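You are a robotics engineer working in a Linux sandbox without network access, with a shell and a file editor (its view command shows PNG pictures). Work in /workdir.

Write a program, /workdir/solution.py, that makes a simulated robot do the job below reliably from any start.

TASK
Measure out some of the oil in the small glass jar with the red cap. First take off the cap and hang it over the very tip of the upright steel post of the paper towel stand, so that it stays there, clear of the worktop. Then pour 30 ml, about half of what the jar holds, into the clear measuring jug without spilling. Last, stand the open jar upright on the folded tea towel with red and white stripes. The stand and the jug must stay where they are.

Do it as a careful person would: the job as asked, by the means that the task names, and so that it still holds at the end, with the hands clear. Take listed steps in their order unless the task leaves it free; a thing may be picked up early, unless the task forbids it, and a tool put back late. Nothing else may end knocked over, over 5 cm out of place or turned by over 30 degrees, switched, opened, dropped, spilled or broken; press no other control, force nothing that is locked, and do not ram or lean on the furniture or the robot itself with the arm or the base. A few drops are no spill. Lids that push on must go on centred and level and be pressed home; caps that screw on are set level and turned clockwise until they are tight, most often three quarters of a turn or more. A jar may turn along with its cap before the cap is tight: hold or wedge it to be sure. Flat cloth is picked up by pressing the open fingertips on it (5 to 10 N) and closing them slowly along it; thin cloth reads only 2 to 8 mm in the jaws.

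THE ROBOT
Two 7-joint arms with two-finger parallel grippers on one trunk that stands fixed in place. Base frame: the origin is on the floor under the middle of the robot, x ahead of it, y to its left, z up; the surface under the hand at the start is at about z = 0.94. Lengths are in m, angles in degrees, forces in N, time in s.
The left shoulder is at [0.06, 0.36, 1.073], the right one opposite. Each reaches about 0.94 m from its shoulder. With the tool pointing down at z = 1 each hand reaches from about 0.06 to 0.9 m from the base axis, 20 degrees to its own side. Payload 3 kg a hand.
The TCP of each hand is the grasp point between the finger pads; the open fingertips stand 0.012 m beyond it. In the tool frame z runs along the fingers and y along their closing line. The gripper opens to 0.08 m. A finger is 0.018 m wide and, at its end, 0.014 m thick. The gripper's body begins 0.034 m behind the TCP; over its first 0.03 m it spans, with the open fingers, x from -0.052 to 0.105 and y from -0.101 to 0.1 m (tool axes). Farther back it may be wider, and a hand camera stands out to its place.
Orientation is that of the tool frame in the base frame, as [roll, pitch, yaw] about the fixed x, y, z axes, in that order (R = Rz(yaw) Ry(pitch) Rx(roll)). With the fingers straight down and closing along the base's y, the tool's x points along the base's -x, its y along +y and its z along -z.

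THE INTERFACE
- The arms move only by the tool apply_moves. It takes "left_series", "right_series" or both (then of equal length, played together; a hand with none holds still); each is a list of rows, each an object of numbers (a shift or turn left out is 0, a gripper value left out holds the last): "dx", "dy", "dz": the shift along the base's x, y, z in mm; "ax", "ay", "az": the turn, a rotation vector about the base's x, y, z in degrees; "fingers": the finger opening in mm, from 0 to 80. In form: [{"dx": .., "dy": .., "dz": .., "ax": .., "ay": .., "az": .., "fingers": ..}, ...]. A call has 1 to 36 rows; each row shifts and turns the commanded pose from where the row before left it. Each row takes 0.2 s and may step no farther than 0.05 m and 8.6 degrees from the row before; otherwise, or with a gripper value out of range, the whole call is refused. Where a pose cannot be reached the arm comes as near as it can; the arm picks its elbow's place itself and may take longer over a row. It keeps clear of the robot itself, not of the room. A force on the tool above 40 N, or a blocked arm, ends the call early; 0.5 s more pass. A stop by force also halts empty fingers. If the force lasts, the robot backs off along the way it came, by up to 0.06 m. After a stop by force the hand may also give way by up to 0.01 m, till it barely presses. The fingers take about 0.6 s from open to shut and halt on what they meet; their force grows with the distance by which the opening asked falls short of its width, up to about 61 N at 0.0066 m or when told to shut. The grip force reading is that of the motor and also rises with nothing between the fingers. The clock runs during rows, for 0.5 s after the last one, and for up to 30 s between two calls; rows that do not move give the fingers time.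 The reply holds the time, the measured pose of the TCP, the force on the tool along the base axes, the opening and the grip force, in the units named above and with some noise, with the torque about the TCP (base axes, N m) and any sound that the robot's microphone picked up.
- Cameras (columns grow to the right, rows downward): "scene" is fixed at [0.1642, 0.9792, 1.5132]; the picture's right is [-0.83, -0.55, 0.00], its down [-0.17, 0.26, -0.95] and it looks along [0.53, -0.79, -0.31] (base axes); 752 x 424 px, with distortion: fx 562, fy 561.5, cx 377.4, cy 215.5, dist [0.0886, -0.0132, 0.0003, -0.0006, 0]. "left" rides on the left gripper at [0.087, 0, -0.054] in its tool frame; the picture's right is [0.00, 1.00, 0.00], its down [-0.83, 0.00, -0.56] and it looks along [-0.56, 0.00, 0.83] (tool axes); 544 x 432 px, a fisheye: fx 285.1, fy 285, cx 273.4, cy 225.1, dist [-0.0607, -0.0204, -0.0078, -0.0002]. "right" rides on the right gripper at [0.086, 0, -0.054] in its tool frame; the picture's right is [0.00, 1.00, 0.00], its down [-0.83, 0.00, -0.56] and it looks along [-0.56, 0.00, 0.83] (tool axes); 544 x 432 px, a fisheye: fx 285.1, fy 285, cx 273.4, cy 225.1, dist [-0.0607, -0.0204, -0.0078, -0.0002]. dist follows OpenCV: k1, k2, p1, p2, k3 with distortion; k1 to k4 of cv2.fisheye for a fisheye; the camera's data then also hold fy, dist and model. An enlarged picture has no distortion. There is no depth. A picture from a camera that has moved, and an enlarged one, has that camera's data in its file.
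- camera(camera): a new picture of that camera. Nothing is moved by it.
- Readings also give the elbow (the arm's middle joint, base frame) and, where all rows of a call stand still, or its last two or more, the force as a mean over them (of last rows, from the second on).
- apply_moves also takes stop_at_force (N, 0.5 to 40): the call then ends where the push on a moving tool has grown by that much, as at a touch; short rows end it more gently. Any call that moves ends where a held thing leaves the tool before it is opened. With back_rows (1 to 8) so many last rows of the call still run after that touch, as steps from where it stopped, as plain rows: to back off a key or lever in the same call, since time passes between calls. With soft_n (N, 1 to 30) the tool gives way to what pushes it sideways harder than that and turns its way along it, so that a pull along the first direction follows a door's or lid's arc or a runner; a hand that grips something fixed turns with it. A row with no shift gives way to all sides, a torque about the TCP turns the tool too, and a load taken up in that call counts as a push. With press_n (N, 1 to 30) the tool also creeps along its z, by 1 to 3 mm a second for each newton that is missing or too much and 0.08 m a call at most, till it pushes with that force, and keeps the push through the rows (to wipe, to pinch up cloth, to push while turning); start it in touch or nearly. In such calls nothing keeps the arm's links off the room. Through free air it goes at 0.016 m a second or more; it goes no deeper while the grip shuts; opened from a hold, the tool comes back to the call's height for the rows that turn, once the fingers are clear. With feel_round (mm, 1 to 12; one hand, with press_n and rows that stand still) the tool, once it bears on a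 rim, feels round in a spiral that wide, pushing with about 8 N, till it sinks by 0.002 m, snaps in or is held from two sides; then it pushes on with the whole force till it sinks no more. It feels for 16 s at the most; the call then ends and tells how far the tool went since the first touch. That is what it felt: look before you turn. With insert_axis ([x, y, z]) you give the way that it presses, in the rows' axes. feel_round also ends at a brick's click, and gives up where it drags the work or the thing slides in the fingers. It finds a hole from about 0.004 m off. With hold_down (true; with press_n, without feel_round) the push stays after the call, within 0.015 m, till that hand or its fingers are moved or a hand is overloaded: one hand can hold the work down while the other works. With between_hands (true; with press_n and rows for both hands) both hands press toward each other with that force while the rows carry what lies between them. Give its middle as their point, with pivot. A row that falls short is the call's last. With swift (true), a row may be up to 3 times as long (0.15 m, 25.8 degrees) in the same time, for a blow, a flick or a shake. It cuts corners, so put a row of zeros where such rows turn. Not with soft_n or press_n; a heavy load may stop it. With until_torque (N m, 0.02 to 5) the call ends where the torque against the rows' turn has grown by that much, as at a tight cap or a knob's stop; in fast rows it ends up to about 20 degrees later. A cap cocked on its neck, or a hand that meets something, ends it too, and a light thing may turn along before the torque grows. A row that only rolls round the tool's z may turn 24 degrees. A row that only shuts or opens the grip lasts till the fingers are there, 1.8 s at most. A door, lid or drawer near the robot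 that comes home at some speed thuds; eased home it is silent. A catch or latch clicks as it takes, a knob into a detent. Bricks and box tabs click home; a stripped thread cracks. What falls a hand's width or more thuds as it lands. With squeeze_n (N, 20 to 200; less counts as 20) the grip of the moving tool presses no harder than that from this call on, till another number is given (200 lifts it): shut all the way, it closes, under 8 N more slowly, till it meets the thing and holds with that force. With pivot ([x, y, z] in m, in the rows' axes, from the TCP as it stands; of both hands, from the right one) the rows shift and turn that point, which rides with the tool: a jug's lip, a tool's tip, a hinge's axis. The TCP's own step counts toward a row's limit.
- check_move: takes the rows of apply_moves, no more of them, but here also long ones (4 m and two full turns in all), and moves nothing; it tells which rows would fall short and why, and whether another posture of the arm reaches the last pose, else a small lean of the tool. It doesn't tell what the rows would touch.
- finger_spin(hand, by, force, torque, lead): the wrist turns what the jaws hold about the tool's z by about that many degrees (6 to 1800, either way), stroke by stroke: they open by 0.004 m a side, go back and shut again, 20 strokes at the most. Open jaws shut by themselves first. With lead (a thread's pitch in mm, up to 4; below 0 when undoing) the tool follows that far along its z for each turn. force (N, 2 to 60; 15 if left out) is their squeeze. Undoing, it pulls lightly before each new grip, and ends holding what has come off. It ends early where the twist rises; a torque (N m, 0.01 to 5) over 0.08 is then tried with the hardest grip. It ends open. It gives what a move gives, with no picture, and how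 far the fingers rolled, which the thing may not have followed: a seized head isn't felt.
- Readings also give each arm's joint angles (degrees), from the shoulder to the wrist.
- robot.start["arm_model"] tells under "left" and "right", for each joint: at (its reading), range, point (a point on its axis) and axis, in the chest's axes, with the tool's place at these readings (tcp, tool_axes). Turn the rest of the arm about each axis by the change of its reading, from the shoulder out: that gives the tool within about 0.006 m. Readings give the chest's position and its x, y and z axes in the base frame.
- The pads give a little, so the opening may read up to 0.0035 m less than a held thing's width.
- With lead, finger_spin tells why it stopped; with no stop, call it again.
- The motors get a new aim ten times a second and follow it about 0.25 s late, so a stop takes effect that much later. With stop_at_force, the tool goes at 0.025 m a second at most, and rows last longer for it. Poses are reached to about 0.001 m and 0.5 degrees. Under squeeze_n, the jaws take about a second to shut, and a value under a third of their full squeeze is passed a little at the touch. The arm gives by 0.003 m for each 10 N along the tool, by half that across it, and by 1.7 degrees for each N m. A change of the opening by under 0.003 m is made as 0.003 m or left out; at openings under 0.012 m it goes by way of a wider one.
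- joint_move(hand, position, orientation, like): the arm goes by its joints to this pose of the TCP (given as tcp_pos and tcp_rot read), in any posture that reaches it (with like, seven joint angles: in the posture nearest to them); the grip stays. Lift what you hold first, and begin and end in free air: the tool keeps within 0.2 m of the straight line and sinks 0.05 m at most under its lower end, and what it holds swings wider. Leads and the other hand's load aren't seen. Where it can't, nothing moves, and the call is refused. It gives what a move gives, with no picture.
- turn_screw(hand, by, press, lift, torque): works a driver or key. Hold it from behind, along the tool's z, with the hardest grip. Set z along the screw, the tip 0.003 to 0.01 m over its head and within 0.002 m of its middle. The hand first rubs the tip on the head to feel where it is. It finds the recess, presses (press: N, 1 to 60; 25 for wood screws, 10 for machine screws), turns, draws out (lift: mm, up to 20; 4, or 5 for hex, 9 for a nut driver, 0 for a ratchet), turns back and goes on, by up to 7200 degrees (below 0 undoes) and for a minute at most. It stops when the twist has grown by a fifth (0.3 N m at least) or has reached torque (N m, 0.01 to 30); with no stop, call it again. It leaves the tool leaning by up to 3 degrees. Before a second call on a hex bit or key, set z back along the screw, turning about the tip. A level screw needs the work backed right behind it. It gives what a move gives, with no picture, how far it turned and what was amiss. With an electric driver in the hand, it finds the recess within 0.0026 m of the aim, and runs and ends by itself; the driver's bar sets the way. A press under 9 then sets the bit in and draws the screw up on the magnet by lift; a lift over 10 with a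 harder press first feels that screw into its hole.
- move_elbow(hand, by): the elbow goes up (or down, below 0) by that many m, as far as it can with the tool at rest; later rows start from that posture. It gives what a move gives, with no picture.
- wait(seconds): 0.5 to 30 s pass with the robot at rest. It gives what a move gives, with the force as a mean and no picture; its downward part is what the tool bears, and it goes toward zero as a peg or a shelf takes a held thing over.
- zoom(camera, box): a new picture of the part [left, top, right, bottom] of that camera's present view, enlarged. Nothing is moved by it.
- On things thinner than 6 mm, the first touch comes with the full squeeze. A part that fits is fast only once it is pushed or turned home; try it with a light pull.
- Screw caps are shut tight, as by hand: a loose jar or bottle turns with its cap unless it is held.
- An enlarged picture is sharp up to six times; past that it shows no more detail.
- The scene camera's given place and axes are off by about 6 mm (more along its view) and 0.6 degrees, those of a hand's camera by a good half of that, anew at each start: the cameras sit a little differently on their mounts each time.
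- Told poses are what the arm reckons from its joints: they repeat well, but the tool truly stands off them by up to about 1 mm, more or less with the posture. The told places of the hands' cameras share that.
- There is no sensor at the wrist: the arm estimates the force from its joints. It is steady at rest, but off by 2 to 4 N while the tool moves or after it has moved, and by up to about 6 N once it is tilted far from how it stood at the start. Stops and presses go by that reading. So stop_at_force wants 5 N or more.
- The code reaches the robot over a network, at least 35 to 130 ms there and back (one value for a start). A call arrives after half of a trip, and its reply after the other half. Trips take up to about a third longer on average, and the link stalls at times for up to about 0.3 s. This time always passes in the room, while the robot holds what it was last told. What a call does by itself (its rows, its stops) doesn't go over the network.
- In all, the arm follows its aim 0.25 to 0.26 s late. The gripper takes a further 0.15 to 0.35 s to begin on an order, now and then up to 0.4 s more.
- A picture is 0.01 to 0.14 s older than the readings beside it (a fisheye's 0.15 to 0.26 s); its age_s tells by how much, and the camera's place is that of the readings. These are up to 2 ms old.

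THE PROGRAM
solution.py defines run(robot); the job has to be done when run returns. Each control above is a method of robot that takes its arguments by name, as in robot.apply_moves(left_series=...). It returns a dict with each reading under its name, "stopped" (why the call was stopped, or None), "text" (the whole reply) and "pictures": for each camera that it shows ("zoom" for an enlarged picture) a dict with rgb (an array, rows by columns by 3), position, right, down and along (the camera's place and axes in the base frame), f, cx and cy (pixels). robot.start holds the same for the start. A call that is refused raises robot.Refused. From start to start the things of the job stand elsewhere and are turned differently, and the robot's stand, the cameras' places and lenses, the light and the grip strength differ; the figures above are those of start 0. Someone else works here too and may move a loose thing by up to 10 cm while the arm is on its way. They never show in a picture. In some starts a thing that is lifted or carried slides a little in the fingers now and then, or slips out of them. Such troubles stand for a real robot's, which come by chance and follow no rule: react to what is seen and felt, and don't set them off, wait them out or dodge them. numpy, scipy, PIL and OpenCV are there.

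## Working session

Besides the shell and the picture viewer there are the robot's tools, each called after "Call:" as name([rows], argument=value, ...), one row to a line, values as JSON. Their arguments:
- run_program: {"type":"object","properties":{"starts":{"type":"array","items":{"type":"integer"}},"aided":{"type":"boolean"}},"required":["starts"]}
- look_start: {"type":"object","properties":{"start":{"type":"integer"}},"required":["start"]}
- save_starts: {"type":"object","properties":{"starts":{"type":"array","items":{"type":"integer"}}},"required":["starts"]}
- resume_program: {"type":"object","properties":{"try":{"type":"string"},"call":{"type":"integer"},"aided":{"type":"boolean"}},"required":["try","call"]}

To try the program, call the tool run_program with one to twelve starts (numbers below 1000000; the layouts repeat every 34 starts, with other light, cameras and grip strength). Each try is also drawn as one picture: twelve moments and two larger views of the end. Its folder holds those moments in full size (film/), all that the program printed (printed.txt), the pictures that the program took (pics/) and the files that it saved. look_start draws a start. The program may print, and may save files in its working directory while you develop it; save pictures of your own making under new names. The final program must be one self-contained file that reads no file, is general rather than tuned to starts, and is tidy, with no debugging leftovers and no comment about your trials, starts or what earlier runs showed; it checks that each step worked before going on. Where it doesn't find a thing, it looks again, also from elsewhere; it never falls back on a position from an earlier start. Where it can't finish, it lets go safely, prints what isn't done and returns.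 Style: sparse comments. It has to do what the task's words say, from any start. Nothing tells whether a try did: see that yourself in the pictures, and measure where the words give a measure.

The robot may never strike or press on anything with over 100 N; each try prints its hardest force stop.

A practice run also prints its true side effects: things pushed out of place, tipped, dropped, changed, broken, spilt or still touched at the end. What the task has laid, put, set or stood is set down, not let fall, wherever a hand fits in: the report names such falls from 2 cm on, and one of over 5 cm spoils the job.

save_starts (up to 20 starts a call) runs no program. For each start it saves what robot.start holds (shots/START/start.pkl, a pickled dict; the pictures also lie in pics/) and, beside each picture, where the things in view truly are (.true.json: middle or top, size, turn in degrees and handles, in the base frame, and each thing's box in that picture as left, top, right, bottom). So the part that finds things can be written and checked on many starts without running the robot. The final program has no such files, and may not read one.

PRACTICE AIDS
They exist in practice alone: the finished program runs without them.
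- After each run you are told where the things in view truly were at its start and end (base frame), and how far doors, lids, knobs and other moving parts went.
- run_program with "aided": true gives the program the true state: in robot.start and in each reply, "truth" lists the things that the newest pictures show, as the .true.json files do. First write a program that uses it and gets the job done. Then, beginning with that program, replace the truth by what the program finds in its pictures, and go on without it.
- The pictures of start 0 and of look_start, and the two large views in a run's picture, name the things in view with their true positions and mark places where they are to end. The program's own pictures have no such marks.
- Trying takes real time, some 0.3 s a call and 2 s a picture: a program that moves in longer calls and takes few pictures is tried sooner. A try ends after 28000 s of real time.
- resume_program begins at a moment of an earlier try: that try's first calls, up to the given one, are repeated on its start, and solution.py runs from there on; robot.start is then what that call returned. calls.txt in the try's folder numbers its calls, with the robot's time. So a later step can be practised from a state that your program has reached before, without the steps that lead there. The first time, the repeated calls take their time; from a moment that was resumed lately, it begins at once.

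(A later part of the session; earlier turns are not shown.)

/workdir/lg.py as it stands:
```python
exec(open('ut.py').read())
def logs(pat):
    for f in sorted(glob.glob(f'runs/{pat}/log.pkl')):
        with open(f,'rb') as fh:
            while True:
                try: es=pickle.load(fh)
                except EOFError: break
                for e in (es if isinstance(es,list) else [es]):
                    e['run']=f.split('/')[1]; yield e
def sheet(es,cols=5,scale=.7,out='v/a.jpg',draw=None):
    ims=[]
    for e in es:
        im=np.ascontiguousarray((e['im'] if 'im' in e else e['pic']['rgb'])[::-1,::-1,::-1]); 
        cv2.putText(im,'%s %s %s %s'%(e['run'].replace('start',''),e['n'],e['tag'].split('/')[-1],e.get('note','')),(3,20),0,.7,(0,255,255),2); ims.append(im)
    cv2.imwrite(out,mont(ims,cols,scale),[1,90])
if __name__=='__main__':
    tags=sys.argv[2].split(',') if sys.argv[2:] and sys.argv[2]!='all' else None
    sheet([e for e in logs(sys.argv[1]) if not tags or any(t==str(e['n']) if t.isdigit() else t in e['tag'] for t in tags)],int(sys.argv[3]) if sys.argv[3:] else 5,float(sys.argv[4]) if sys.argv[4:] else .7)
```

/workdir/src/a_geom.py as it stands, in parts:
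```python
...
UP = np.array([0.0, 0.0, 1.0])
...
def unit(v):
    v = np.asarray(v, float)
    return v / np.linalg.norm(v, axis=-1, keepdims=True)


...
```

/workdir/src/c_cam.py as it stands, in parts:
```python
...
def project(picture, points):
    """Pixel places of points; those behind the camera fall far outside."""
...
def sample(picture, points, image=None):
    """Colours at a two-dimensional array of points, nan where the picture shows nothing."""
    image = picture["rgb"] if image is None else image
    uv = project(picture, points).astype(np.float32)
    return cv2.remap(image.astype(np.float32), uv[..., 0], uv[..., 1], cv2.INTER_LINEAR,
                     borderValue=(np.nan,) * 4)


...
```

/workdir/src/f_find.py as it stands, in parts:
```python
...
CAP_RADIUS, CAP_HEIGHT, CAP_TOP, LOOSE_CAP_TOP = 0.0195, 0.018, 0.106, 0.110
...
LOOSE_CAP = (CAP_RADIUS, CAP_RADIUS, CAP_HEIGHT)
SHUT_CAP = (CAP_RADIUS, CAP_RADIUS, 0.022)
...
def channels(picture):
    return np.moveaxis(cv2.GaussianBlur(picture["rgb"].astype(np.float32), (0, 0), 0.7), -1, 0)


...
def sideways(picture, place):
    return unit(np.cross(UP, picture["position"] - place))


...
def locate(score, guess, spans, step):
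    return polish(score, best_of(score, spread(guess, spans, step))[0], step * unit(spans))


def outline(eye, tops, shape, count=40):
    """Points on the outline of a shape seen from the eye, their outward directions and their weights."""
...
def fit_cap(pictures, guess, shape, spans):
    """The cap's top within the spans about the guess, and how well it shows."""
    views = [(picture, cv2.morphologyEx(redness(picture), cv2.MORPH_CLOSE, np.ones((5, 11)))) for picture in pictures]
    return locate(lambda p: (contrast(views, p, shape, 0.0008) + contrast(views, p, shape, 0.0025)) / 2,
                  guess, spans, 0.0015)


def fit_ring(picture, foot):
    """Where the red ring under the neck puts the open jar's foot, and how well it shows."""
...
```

View /workdir/v/a.jpg

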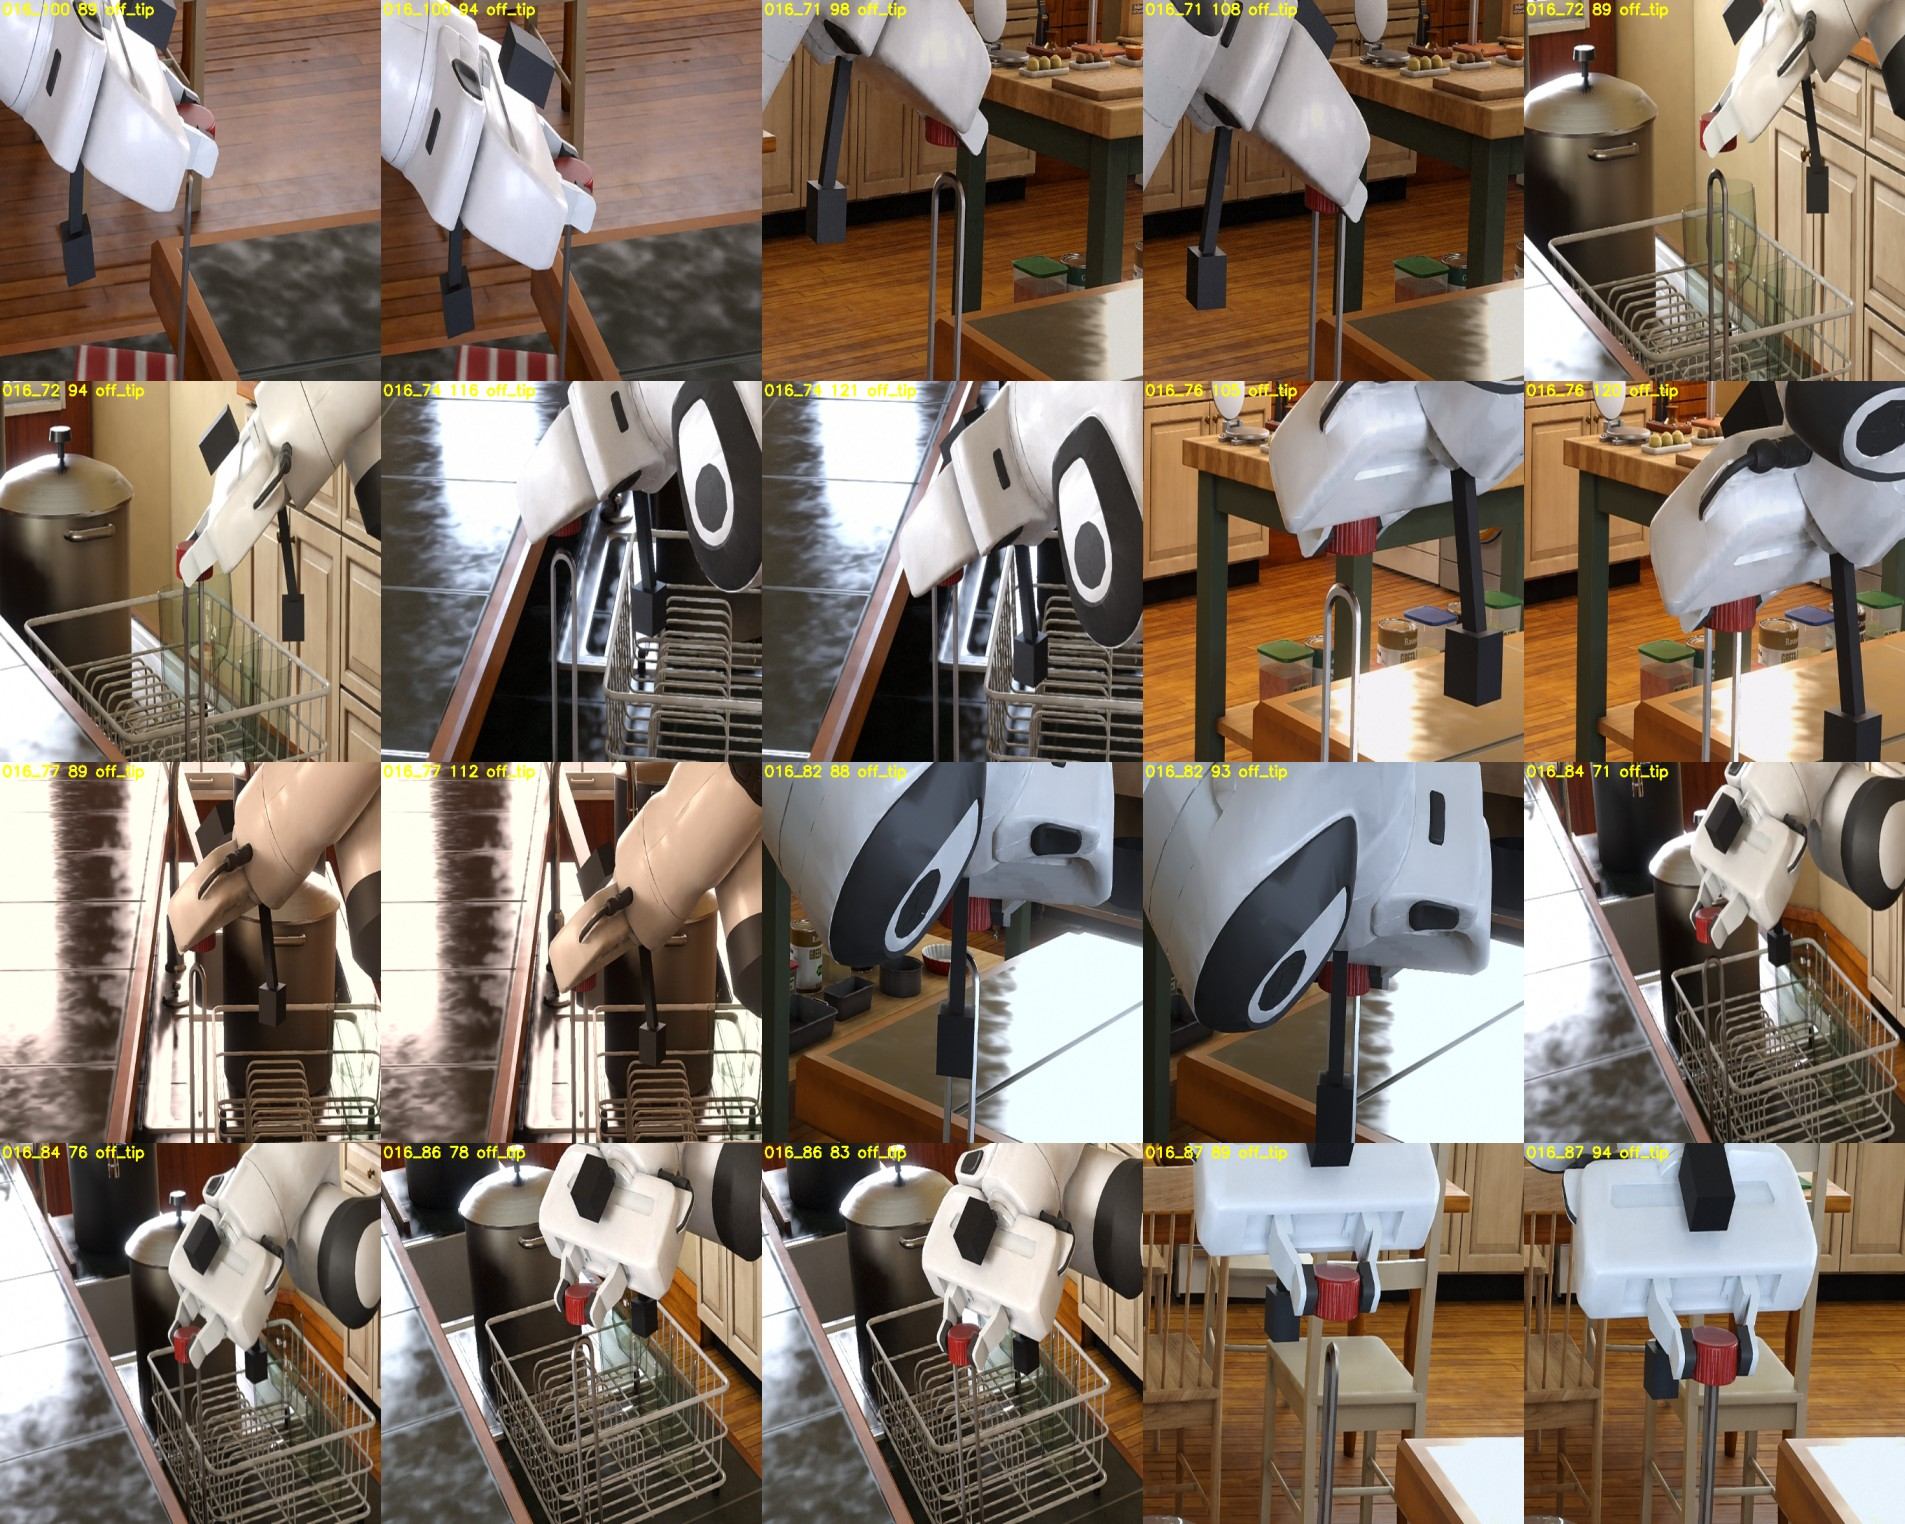

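```bash
cd /workdir; cat > t10.py <<'E'
exec(open('tv.py').read())
es=[e for e in logs('016_*') if 'off_tip' in e['tag']]
import collections
by=collections.defaultdict(list)
for e in es: by[e['run']].append(e)
out=[]
for r,v in list(by.items())[:6]:
    e=dict(v[2]); p=e['pic']; h=e['hand']; P,R=e['pose'][h]; c=P+R@e['held'][h][1]+.009*UP; u,w=project(p,c).astype(int)
    e['im']=cv2.resize(p['rgb'][max(w-110,0):w+110,u-110:u+110],(640,640),interpolation=cv2.INTER_NEAREST); out.append(e); print(p['f'],p['rgb'].shape)
sheet(out,3,1)
E
python3 t10.py
```

```text
366.5 (544, 544, 3)
358.7 (544, 544, 3)
354.9 (544, 544, 3)
356.8 (544, 544, 3)
363.9 (544, 544, 3)
315.2 (544, 544, 3)
```

View /workdir/v/a.jpg

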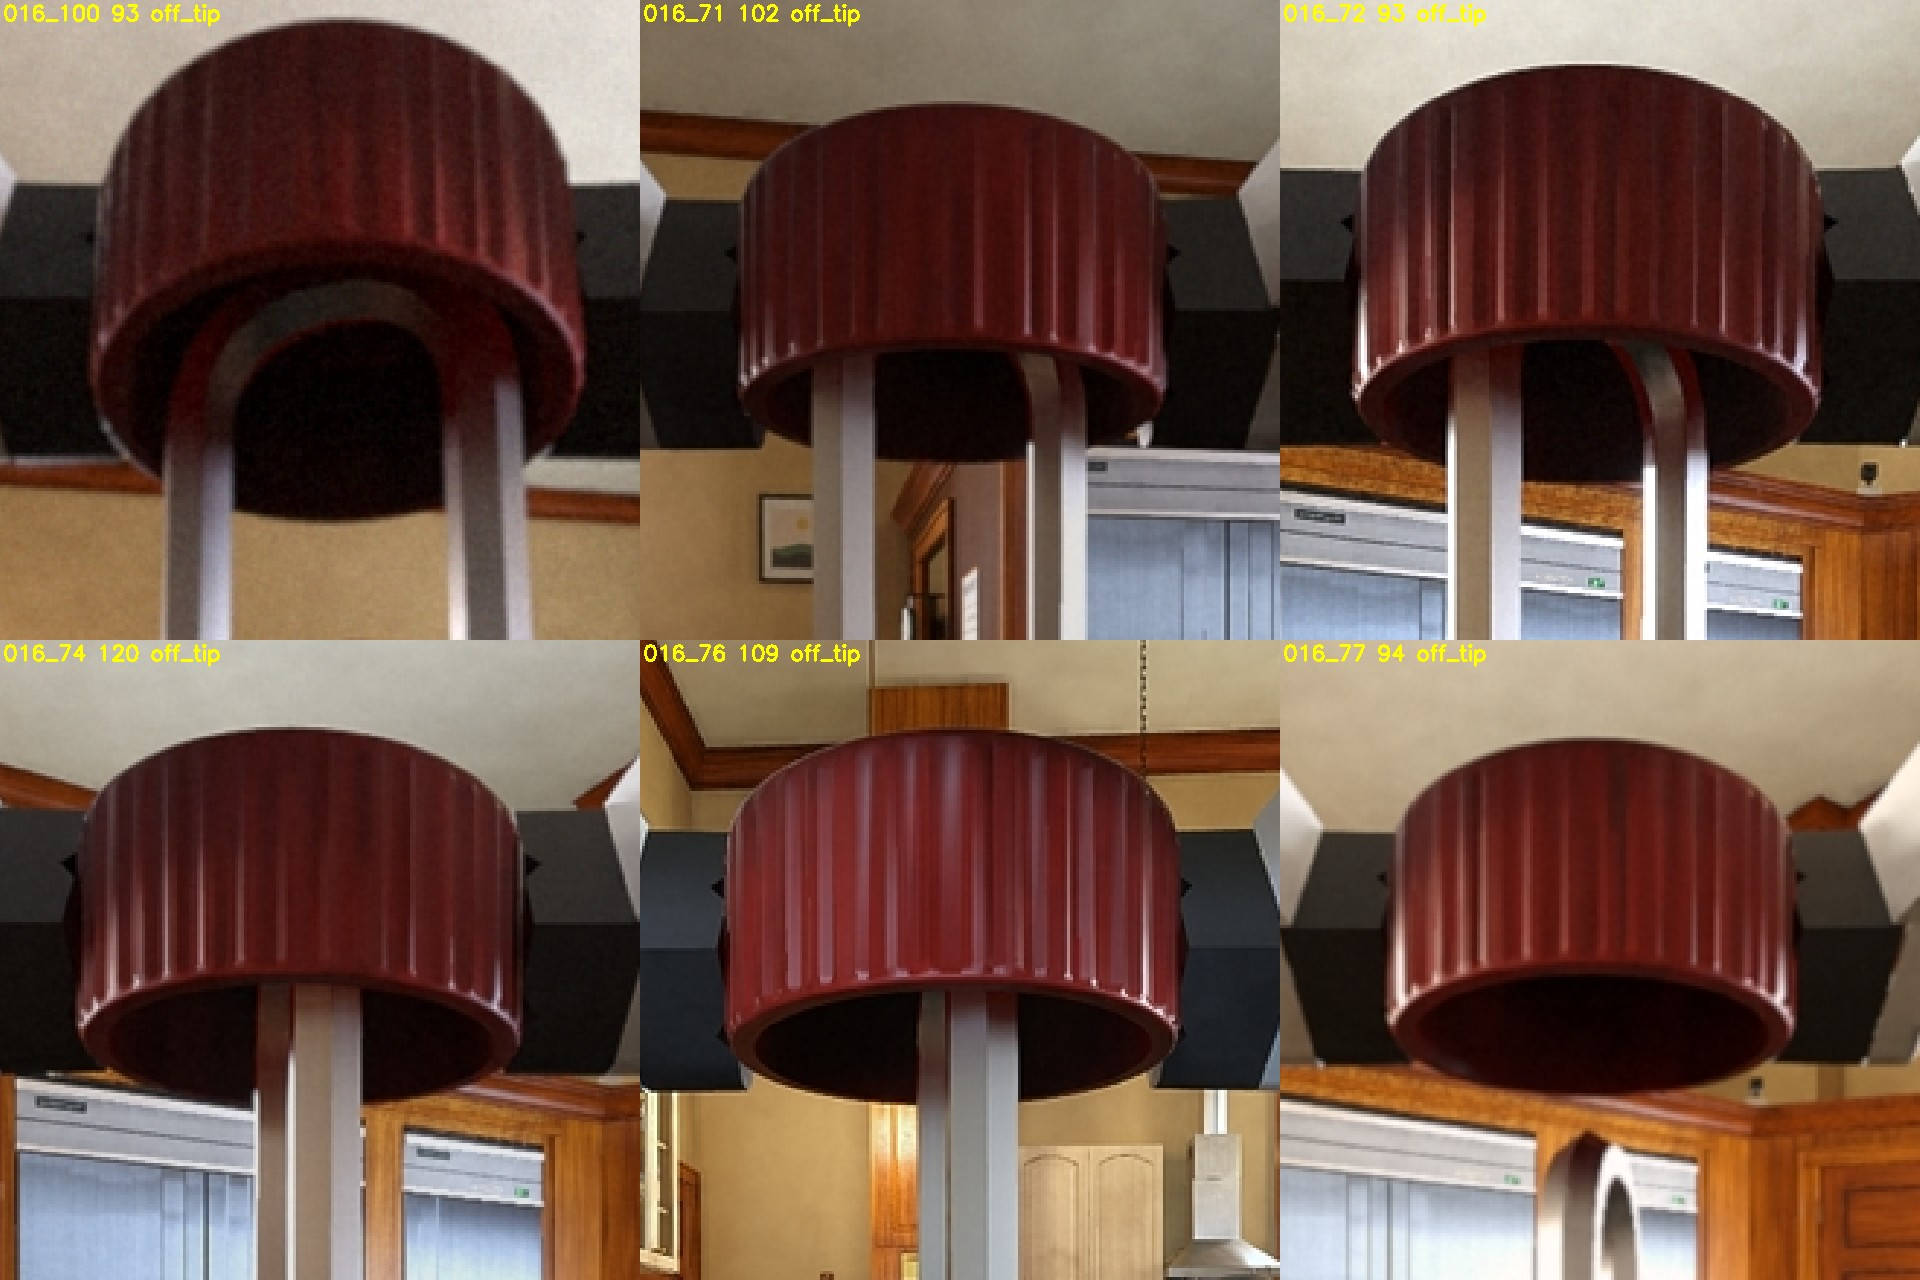

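```bash
cd /workdir; cat > t11.py <<'E'
exec(open('tv.py').read())
import collections
by=collections.defaultdict(list)
for e in logs('01[56]_*'):
    if 'hang_cap' in e['tag'] and e['hand']!='scene': by[e['run']].append(e)
def fit_sides(picture, top, r, mode):
    R,G,B=np.moveaxis(picture['rgb'].astype(np.float32),-1,0)
    im={0:np.log(R+12),1:np.sqrt(R),2:R/50,3:np.log(R+12)-.5*np.log(G+12),4:np.sqrt(R)-.5*np.sqrt(G)}[mode]
    im=cv2.GaussianBlur(im,(0,0),.7)
    def score(tops):
        p,a,_=outline(picture['position'],tops,LOOSE_CAP); p,a=p[:,-16:],a[:,-16:]
        k=np.tile(np.arange(8)>=2,2); p,a=p[:,k],a[:,k]
        return (sample(picture,p-r*a,im)-sample(picture,p+r*a,im)).mean(1)
    side=sideways(picture,top)
    return locate(score,top,np.array([.003*side,.006*np.cross(side,UP)]),.0003)
res=collections.defaultdict(list)
for r,es in by.items():
    c=[e for e in es if e['tag'].endswith('hang_cap/see_cap')]
    if not c or 'cap_hangs' not in es[-1]['tag']: continue
    c=c[-1]; h=c['hand']; P,R=c['pose'][h]; y=R[:,1]; x=np.cross(y,UP)
    same=[e for e in es if e['n']>=c['n']-8 and h in e['held']]
    rel=np.mean([(np.array(e['T']['lid']['centre'])-e['pose'][h][0]) for e in same],0)   # true cap - measured tcp
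    tiperr=es[-1]['know']['tip']-np.array(c['T']['paper towel stand']['centre'])
    want=rel+tiperr   # what the fit should give so that it lands on the true tip
    guess=P+R@c['held'][h][1]+.016*UP
    top,_=fit_cap([c['pic']],guess,LOOSE_CAP,np.array([.008*UP,.005*y]))
    res['kin'].append([((guess-P)-want)@y,((guess-P)-want)@x]); res['red'].append([((top-P)-want)@y,((top-P)-want)@x])
    for mode in range(5):
        for rr in (.0002,.0004):
            t,f=fit_sides(c['pic'],top,rr,mode); res[mode,rr].append([((t-P)-want)@y,((t-P)-want)@x])
for k,v in res.items():
    v=np.array(v)*1e3; print(k,'mean',v.mean(0).round(2),'sd',v.std(0).round(2),v[:,1].round(1))
E
python3 t11.py; cat > t12.py <<'E'
exec(open('tv.py').read())
import collections
by=collections.defaultdict(list)
for e in logs('01[56]_*'):
    if 'take_cap/see_cap' in e['tag']: by[e['run']].append(e)
res=collections.defaultdict(list)
for r,es in by.items():
    a,b=es[:2]; true=np.array(a['T']['lid']['centre'])+.009*UP; sg=np.array([1,1 if a['hand']=='right' else -1,1]); g=a['guess']+.01*UP
    for H in (.018,.022,.0235,.025,.0265):
        t,f=fit_cap([a['pic']],g,(CAP_RADIUS,CAP_RADIUS,H),np.diag([.008,.008,.016])); res[H].append(np.r_[(t-true)*sg*1e3,f*100])
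        t2,f=fit_cap([b['pic']],t,LOOSE_CAP,np.array([.006*sideways(b['pic'],t),.006*UP])); res[H,'side'].append(np.r_[(t2-np.array(b['T']['lid']['centre'])-.009*UP)*sg*1e3,f*100])
    t,f=fit_cap([b['pic']],g,LOOSE_CAP,np.diag([.008,.008,.016])); res['side3d'].append(np.r_[(t-true)*sg*1e3,f*100])
for k,v in res.items(): print(k,'mean',np.mean(v,0).round(2),'sd',np.std(v,0).round(2))
E
python3 t12.py
```

```text
kin mean [0.34 1.58] sd [1.03 1.13] [ 0.9  3.7  1.1  0.3  1.8  0.7  2.2  1.8  1.3  1.   2.8  0.6  0.6 -0.6  1.4  0.6  1.7  4.3  2.6  1.1  3.   2. ]
red mean [-0.02  1.58] sd [0.46 1.13] [ 0.9  3.7  1.1  0.3  1.8  0.7  2.2  1.8  1.3  1.   2.8  0.6  0.6 -0.6  1.4  0.6  1.7  4.3  2.6  1.1  3.   2. ]
(0, 0.0002) mean [ 0.21 -0.75] sd [0.54 0.78] [-0.7 -1.9 -1.7  0.1 -1.  -0.5 -1.5 -0.4  0.6 -1.  -0.3 -1.8 -1.9 -1.4  0.2  0.7 -1.  -0.1 -0.1 -1.1 -1.2 -0.1]
(0, 0.0004) mean [ 0.22 -0.56] sd [0.56 0.94] [-0.4 -1.8 -1.4  0.8 -0.9 -0.5 -1.5 -0.5  0.5 -0.5 -0.4 -1.7 -1.7 -2.   0.2  0.5 -0.9  1.8  0.1 -0.7 -1.4 -0. ]
(1, 0.0002) mean [ 0.21 -0.43] sd [0.6  1.09] [-0.7 -1.9 -1.2  1.9 -0.9 -0.3 -1.5 -0.2  0.8 -1.   0.  -1.7 -1.9 -1.4  0.6  0.6 -0.7  2.2 -0.1 -1.  -1.1 -0. ]
(1, 0.0004) mean [ 0.21 -0.4 ] sd [0.56 1.05] [ 0.1 -1.9 -1.3  1.4 -0.7 -0.5 -1.1 -0.1  0.4 -0.5 -0.5 -1.2 -1.7 -2.   0.2  0.4 -0.9  2.5  0.1 -0.4 -1.4  0. ]
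(2, 0.0002) mean [0.31 0.25] sd [0.59 1.82] [-0.3 -1.8 -0.8  2.1  3.2 -0.2 -1.5  1.2  0.8 -0.8  0.  -1.5 -1.7 -1.4  0.7  0.4  5.5  3.2 -0.1 -0.9 -1.1  0.5]
(2, 0.0004) mean [ 0.23 -0.17] sd [0.55 1.24] [ 0.4 -1.9 -1.   3.3 -0.5 -0.5 -0.8  0.3  0.4 -0.5 -0.5 -0.7 -1.6 -2.   0.3  0.4 -0.5  2.8  0.1 -0.3 -1.1  0.1]
(3, 0.0002) mean [ 0.2 -1.2] sd [0.53 0.73] [-0.8 -2.  -2.1 -1.1 -1.1 -0.4 -1.5 -1.2 -0.3 -1.2 -0.4 -2.2 -2.7 -2.  -1.4  0.4 -1.6 -0.4 -0.7 -1.1 -1.7 -0.8]
(3, 0.0004) mean [ 0.18 -1.01] sd [0.51 0.75] [-0.4 -1.9 -2.1 -0.5 -1.3 -0.6 -1.5 -1.2  0.2 -1.3 -0.5 -1.8 -2.2 -2.  -0.5  0.5 -1.5 -0.3 -0.1 -1.  -1.5 -0.7]
(4, 0.0002) mean [ 0.18 -0.97] sd [0.52 0.71] [-0.7 -1.9 -2.  -0.8 -0.9 -0.2 -1.5 -1.1 -0.  -1.1 -0.4 -1.7 -2.1 -2.  -0.3  0.4 -1.4 -0.4 -0.2 -1.  -1.6 -0.3]
(4, 0.0004) mean [ 0.18 -0.87] sd [0.52 0.72] [-0.  -1.9 -1.7 -0.4 -0.9 -0.6 -1.5 -1.   0.2 -1.1 -0.5 -1.7 -2.  -2.  -0.4  0.5 -1.1 -0.2  0.  -0.9 -1.5 -0.6]
0.018 mean [ 1.66  3.37  3.41 86.37] sd [2.32 0.97 1.1  2.64]
(0.018, 'side') mean [ 0.04  3.55  0.75 89.06] sd [0.78 1.08 0.59 5.37]
0.022 mean [ 0.9   1.61  1.3  96.47] sd [1.16 0.77 0.62 2.42]
(0.022, 'side') mean [ 0.1   1.77  0.86 90.13] sd [0.78 0.92 0.57 5.45]
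0.0235 mean [ 0.47  0.8   0.32 97.3 ] sd [0.82 0.87 0.79 2.35]
(0.0235, 'side') mean [ 0.07  0.97  0.91 89.87] sd [0.81 1.   0.58 5.41]
0.025 mean [ 0.2   0.31 -0.08 97.45] sd [0.78 0.93 0.96 2.31]
(0.025, 'side') mean [ 0.05  0.48  0.93 89.51] sd [0.81 1.06 0.59 5.38]
0.0265 mean [-0.   -0.05 -0.25 97.22] sd [0.85 0.85 0.96 2.45]
(0.0265, 'side') mean [ 0.02  0.12  0.94 89.16] sd [0.81 0.99 0.61 5.51]
side3d mean [ 0.13  1.96  0.89 90.63] sd [0.87 1.13 0.59 5.18]
```

```bash
cd /workdir; cat > t13.py <<'E'
exec(open('tv.py').read())
import collections
res=collections.defaultdict(list)
def fit_held(picture, guess, radius=.0197):
    side=sideways(picture,guess); sight=unit(guess-picture['position'])
    top,fit=fit_cap([picture],guess,LOOSE_CAP,np.array([.005*side,.009*np.cross(side,sight)]))
    r,g,_=np.sqrt(channels(picture))
    def score(tops):
        p,a,_=(x[:,-16:] for x in outline(picture['position'],tops,(radius,radius,CAP_HEIGHT)))
        return (sample(picture,p-.0003*a,r-g/2)-sample(picture,p+.0003*a,r-g/2)).mean(1)
    return locate(score,top,np.array([.002*side,.007*sight]),.0003)[0],fit
by=collections.defaultdict(list)
for e in logs('01[56]_*'):
    T=e['T']
    if e['tag'].endswith('give_to_holder/give_to_holder'):
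        true=np.array(T['spice jar']['centre'])-.0515*UP; f,fit=fit_ring(e['pic'],e['guess']-.055*UP); res['ring closed'].append(np.r_[(f-true)*1e3,fit*100])
        top,fit=fit_cap([e['pic']],e['guess']+.051*UP,SHUT_CAP,np.array([.012*sideways(e['pic'],true),.03*UP])); res['cap closed'].append(np.r_[(top-true-CAP_TOP*UP)*1e3,fit*100])
    if 'hanging_foot' in e['tag']:
        true=np.array(T['lid']['centre'])+.009*UP; t,fit=fit_held(e['pic'],true); res['top-down'].append(np.r_[(t-true)@e['pose'][e['hand']][1]*1e3,fit*100])
    if 'hang_cap' in e['tag'] and e['hand']!='scene': by[e['run']].append(e)
for r,es in by.items():
    c=[e for e in es if e['tag'].endswith('hang_cap/see_cap')]
    if not c or 'cap_hangs' not in es[-1]['tag']: continue
    c=c[-1]; h=c['hand']; P,R=c['pose'][h]; y=R[:,1]; x=np.cross(y,UP)
    same=[e for e in es if e['n']>=c['n']-8 and h in e['held']]
    rel=np.mean([(np.array(e['T']['lid']['centre'])-e['pose'][h][0]) for e in same],0)
    want=rel+es[-1]['know']['tip']-np.array(c['T']['paper towel stand']['centre'])
    t,fit=fit_held(c['pic'],P+R@c['held'][h][1]+.018*UP); res['hang'].append([(t-P-want)@y*1e3,(t-P-want)@x*1e3,(t-P-rel)[2]*1e3-9,fit*100])
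for k,v in res.items(): print(k,len(v),'mean',np.mean(v,0).round(2),'sd',np.std(v,0).round(2),'min',np.min(v,0).round(1),'max',np.max(v,0).round(1))
E
python3 t13.py; grep -h "fit_ring" runs/015_*/dev.txt | awk '{print $5}' | sort | sed -n '1,4p;$p'
```

```text
top-down 45 mean [-0.43 -0.06  3.36 64.34] sd [0.85 0.69 1.16 6.62] min [-2.9 -1.4  0.5 52.6] max [ 1.1  1.7  5.2 82.5]
ring closed 45 mean [  0.32  -0.1  -12.52  33.36] sd [3.93 0.76 9.24 3.66] min [ -9.4  -2.  -24.2  23.8] max [ 8.6  2.  22.2 39.8]
cap closed 45 mean [ 0.42 -0.09  1.59 61.97] sd [2.62 0.75 2.74 8.27] min [-6.3 -2.  -3.2 44.6] max [ 6.2  2.   8.1 76.2]
hang 22 mean [ 0.19 -0.12  0.38 79.96] sd [0.53 0.79 0.74 7.7 ] min [-1.2 -1.7 -0.9 63.3] max [ 0.9  1.1  2.6 90.4]
0.5905)
0.6044)
0.6103)
0.6131)
0.8904)
```

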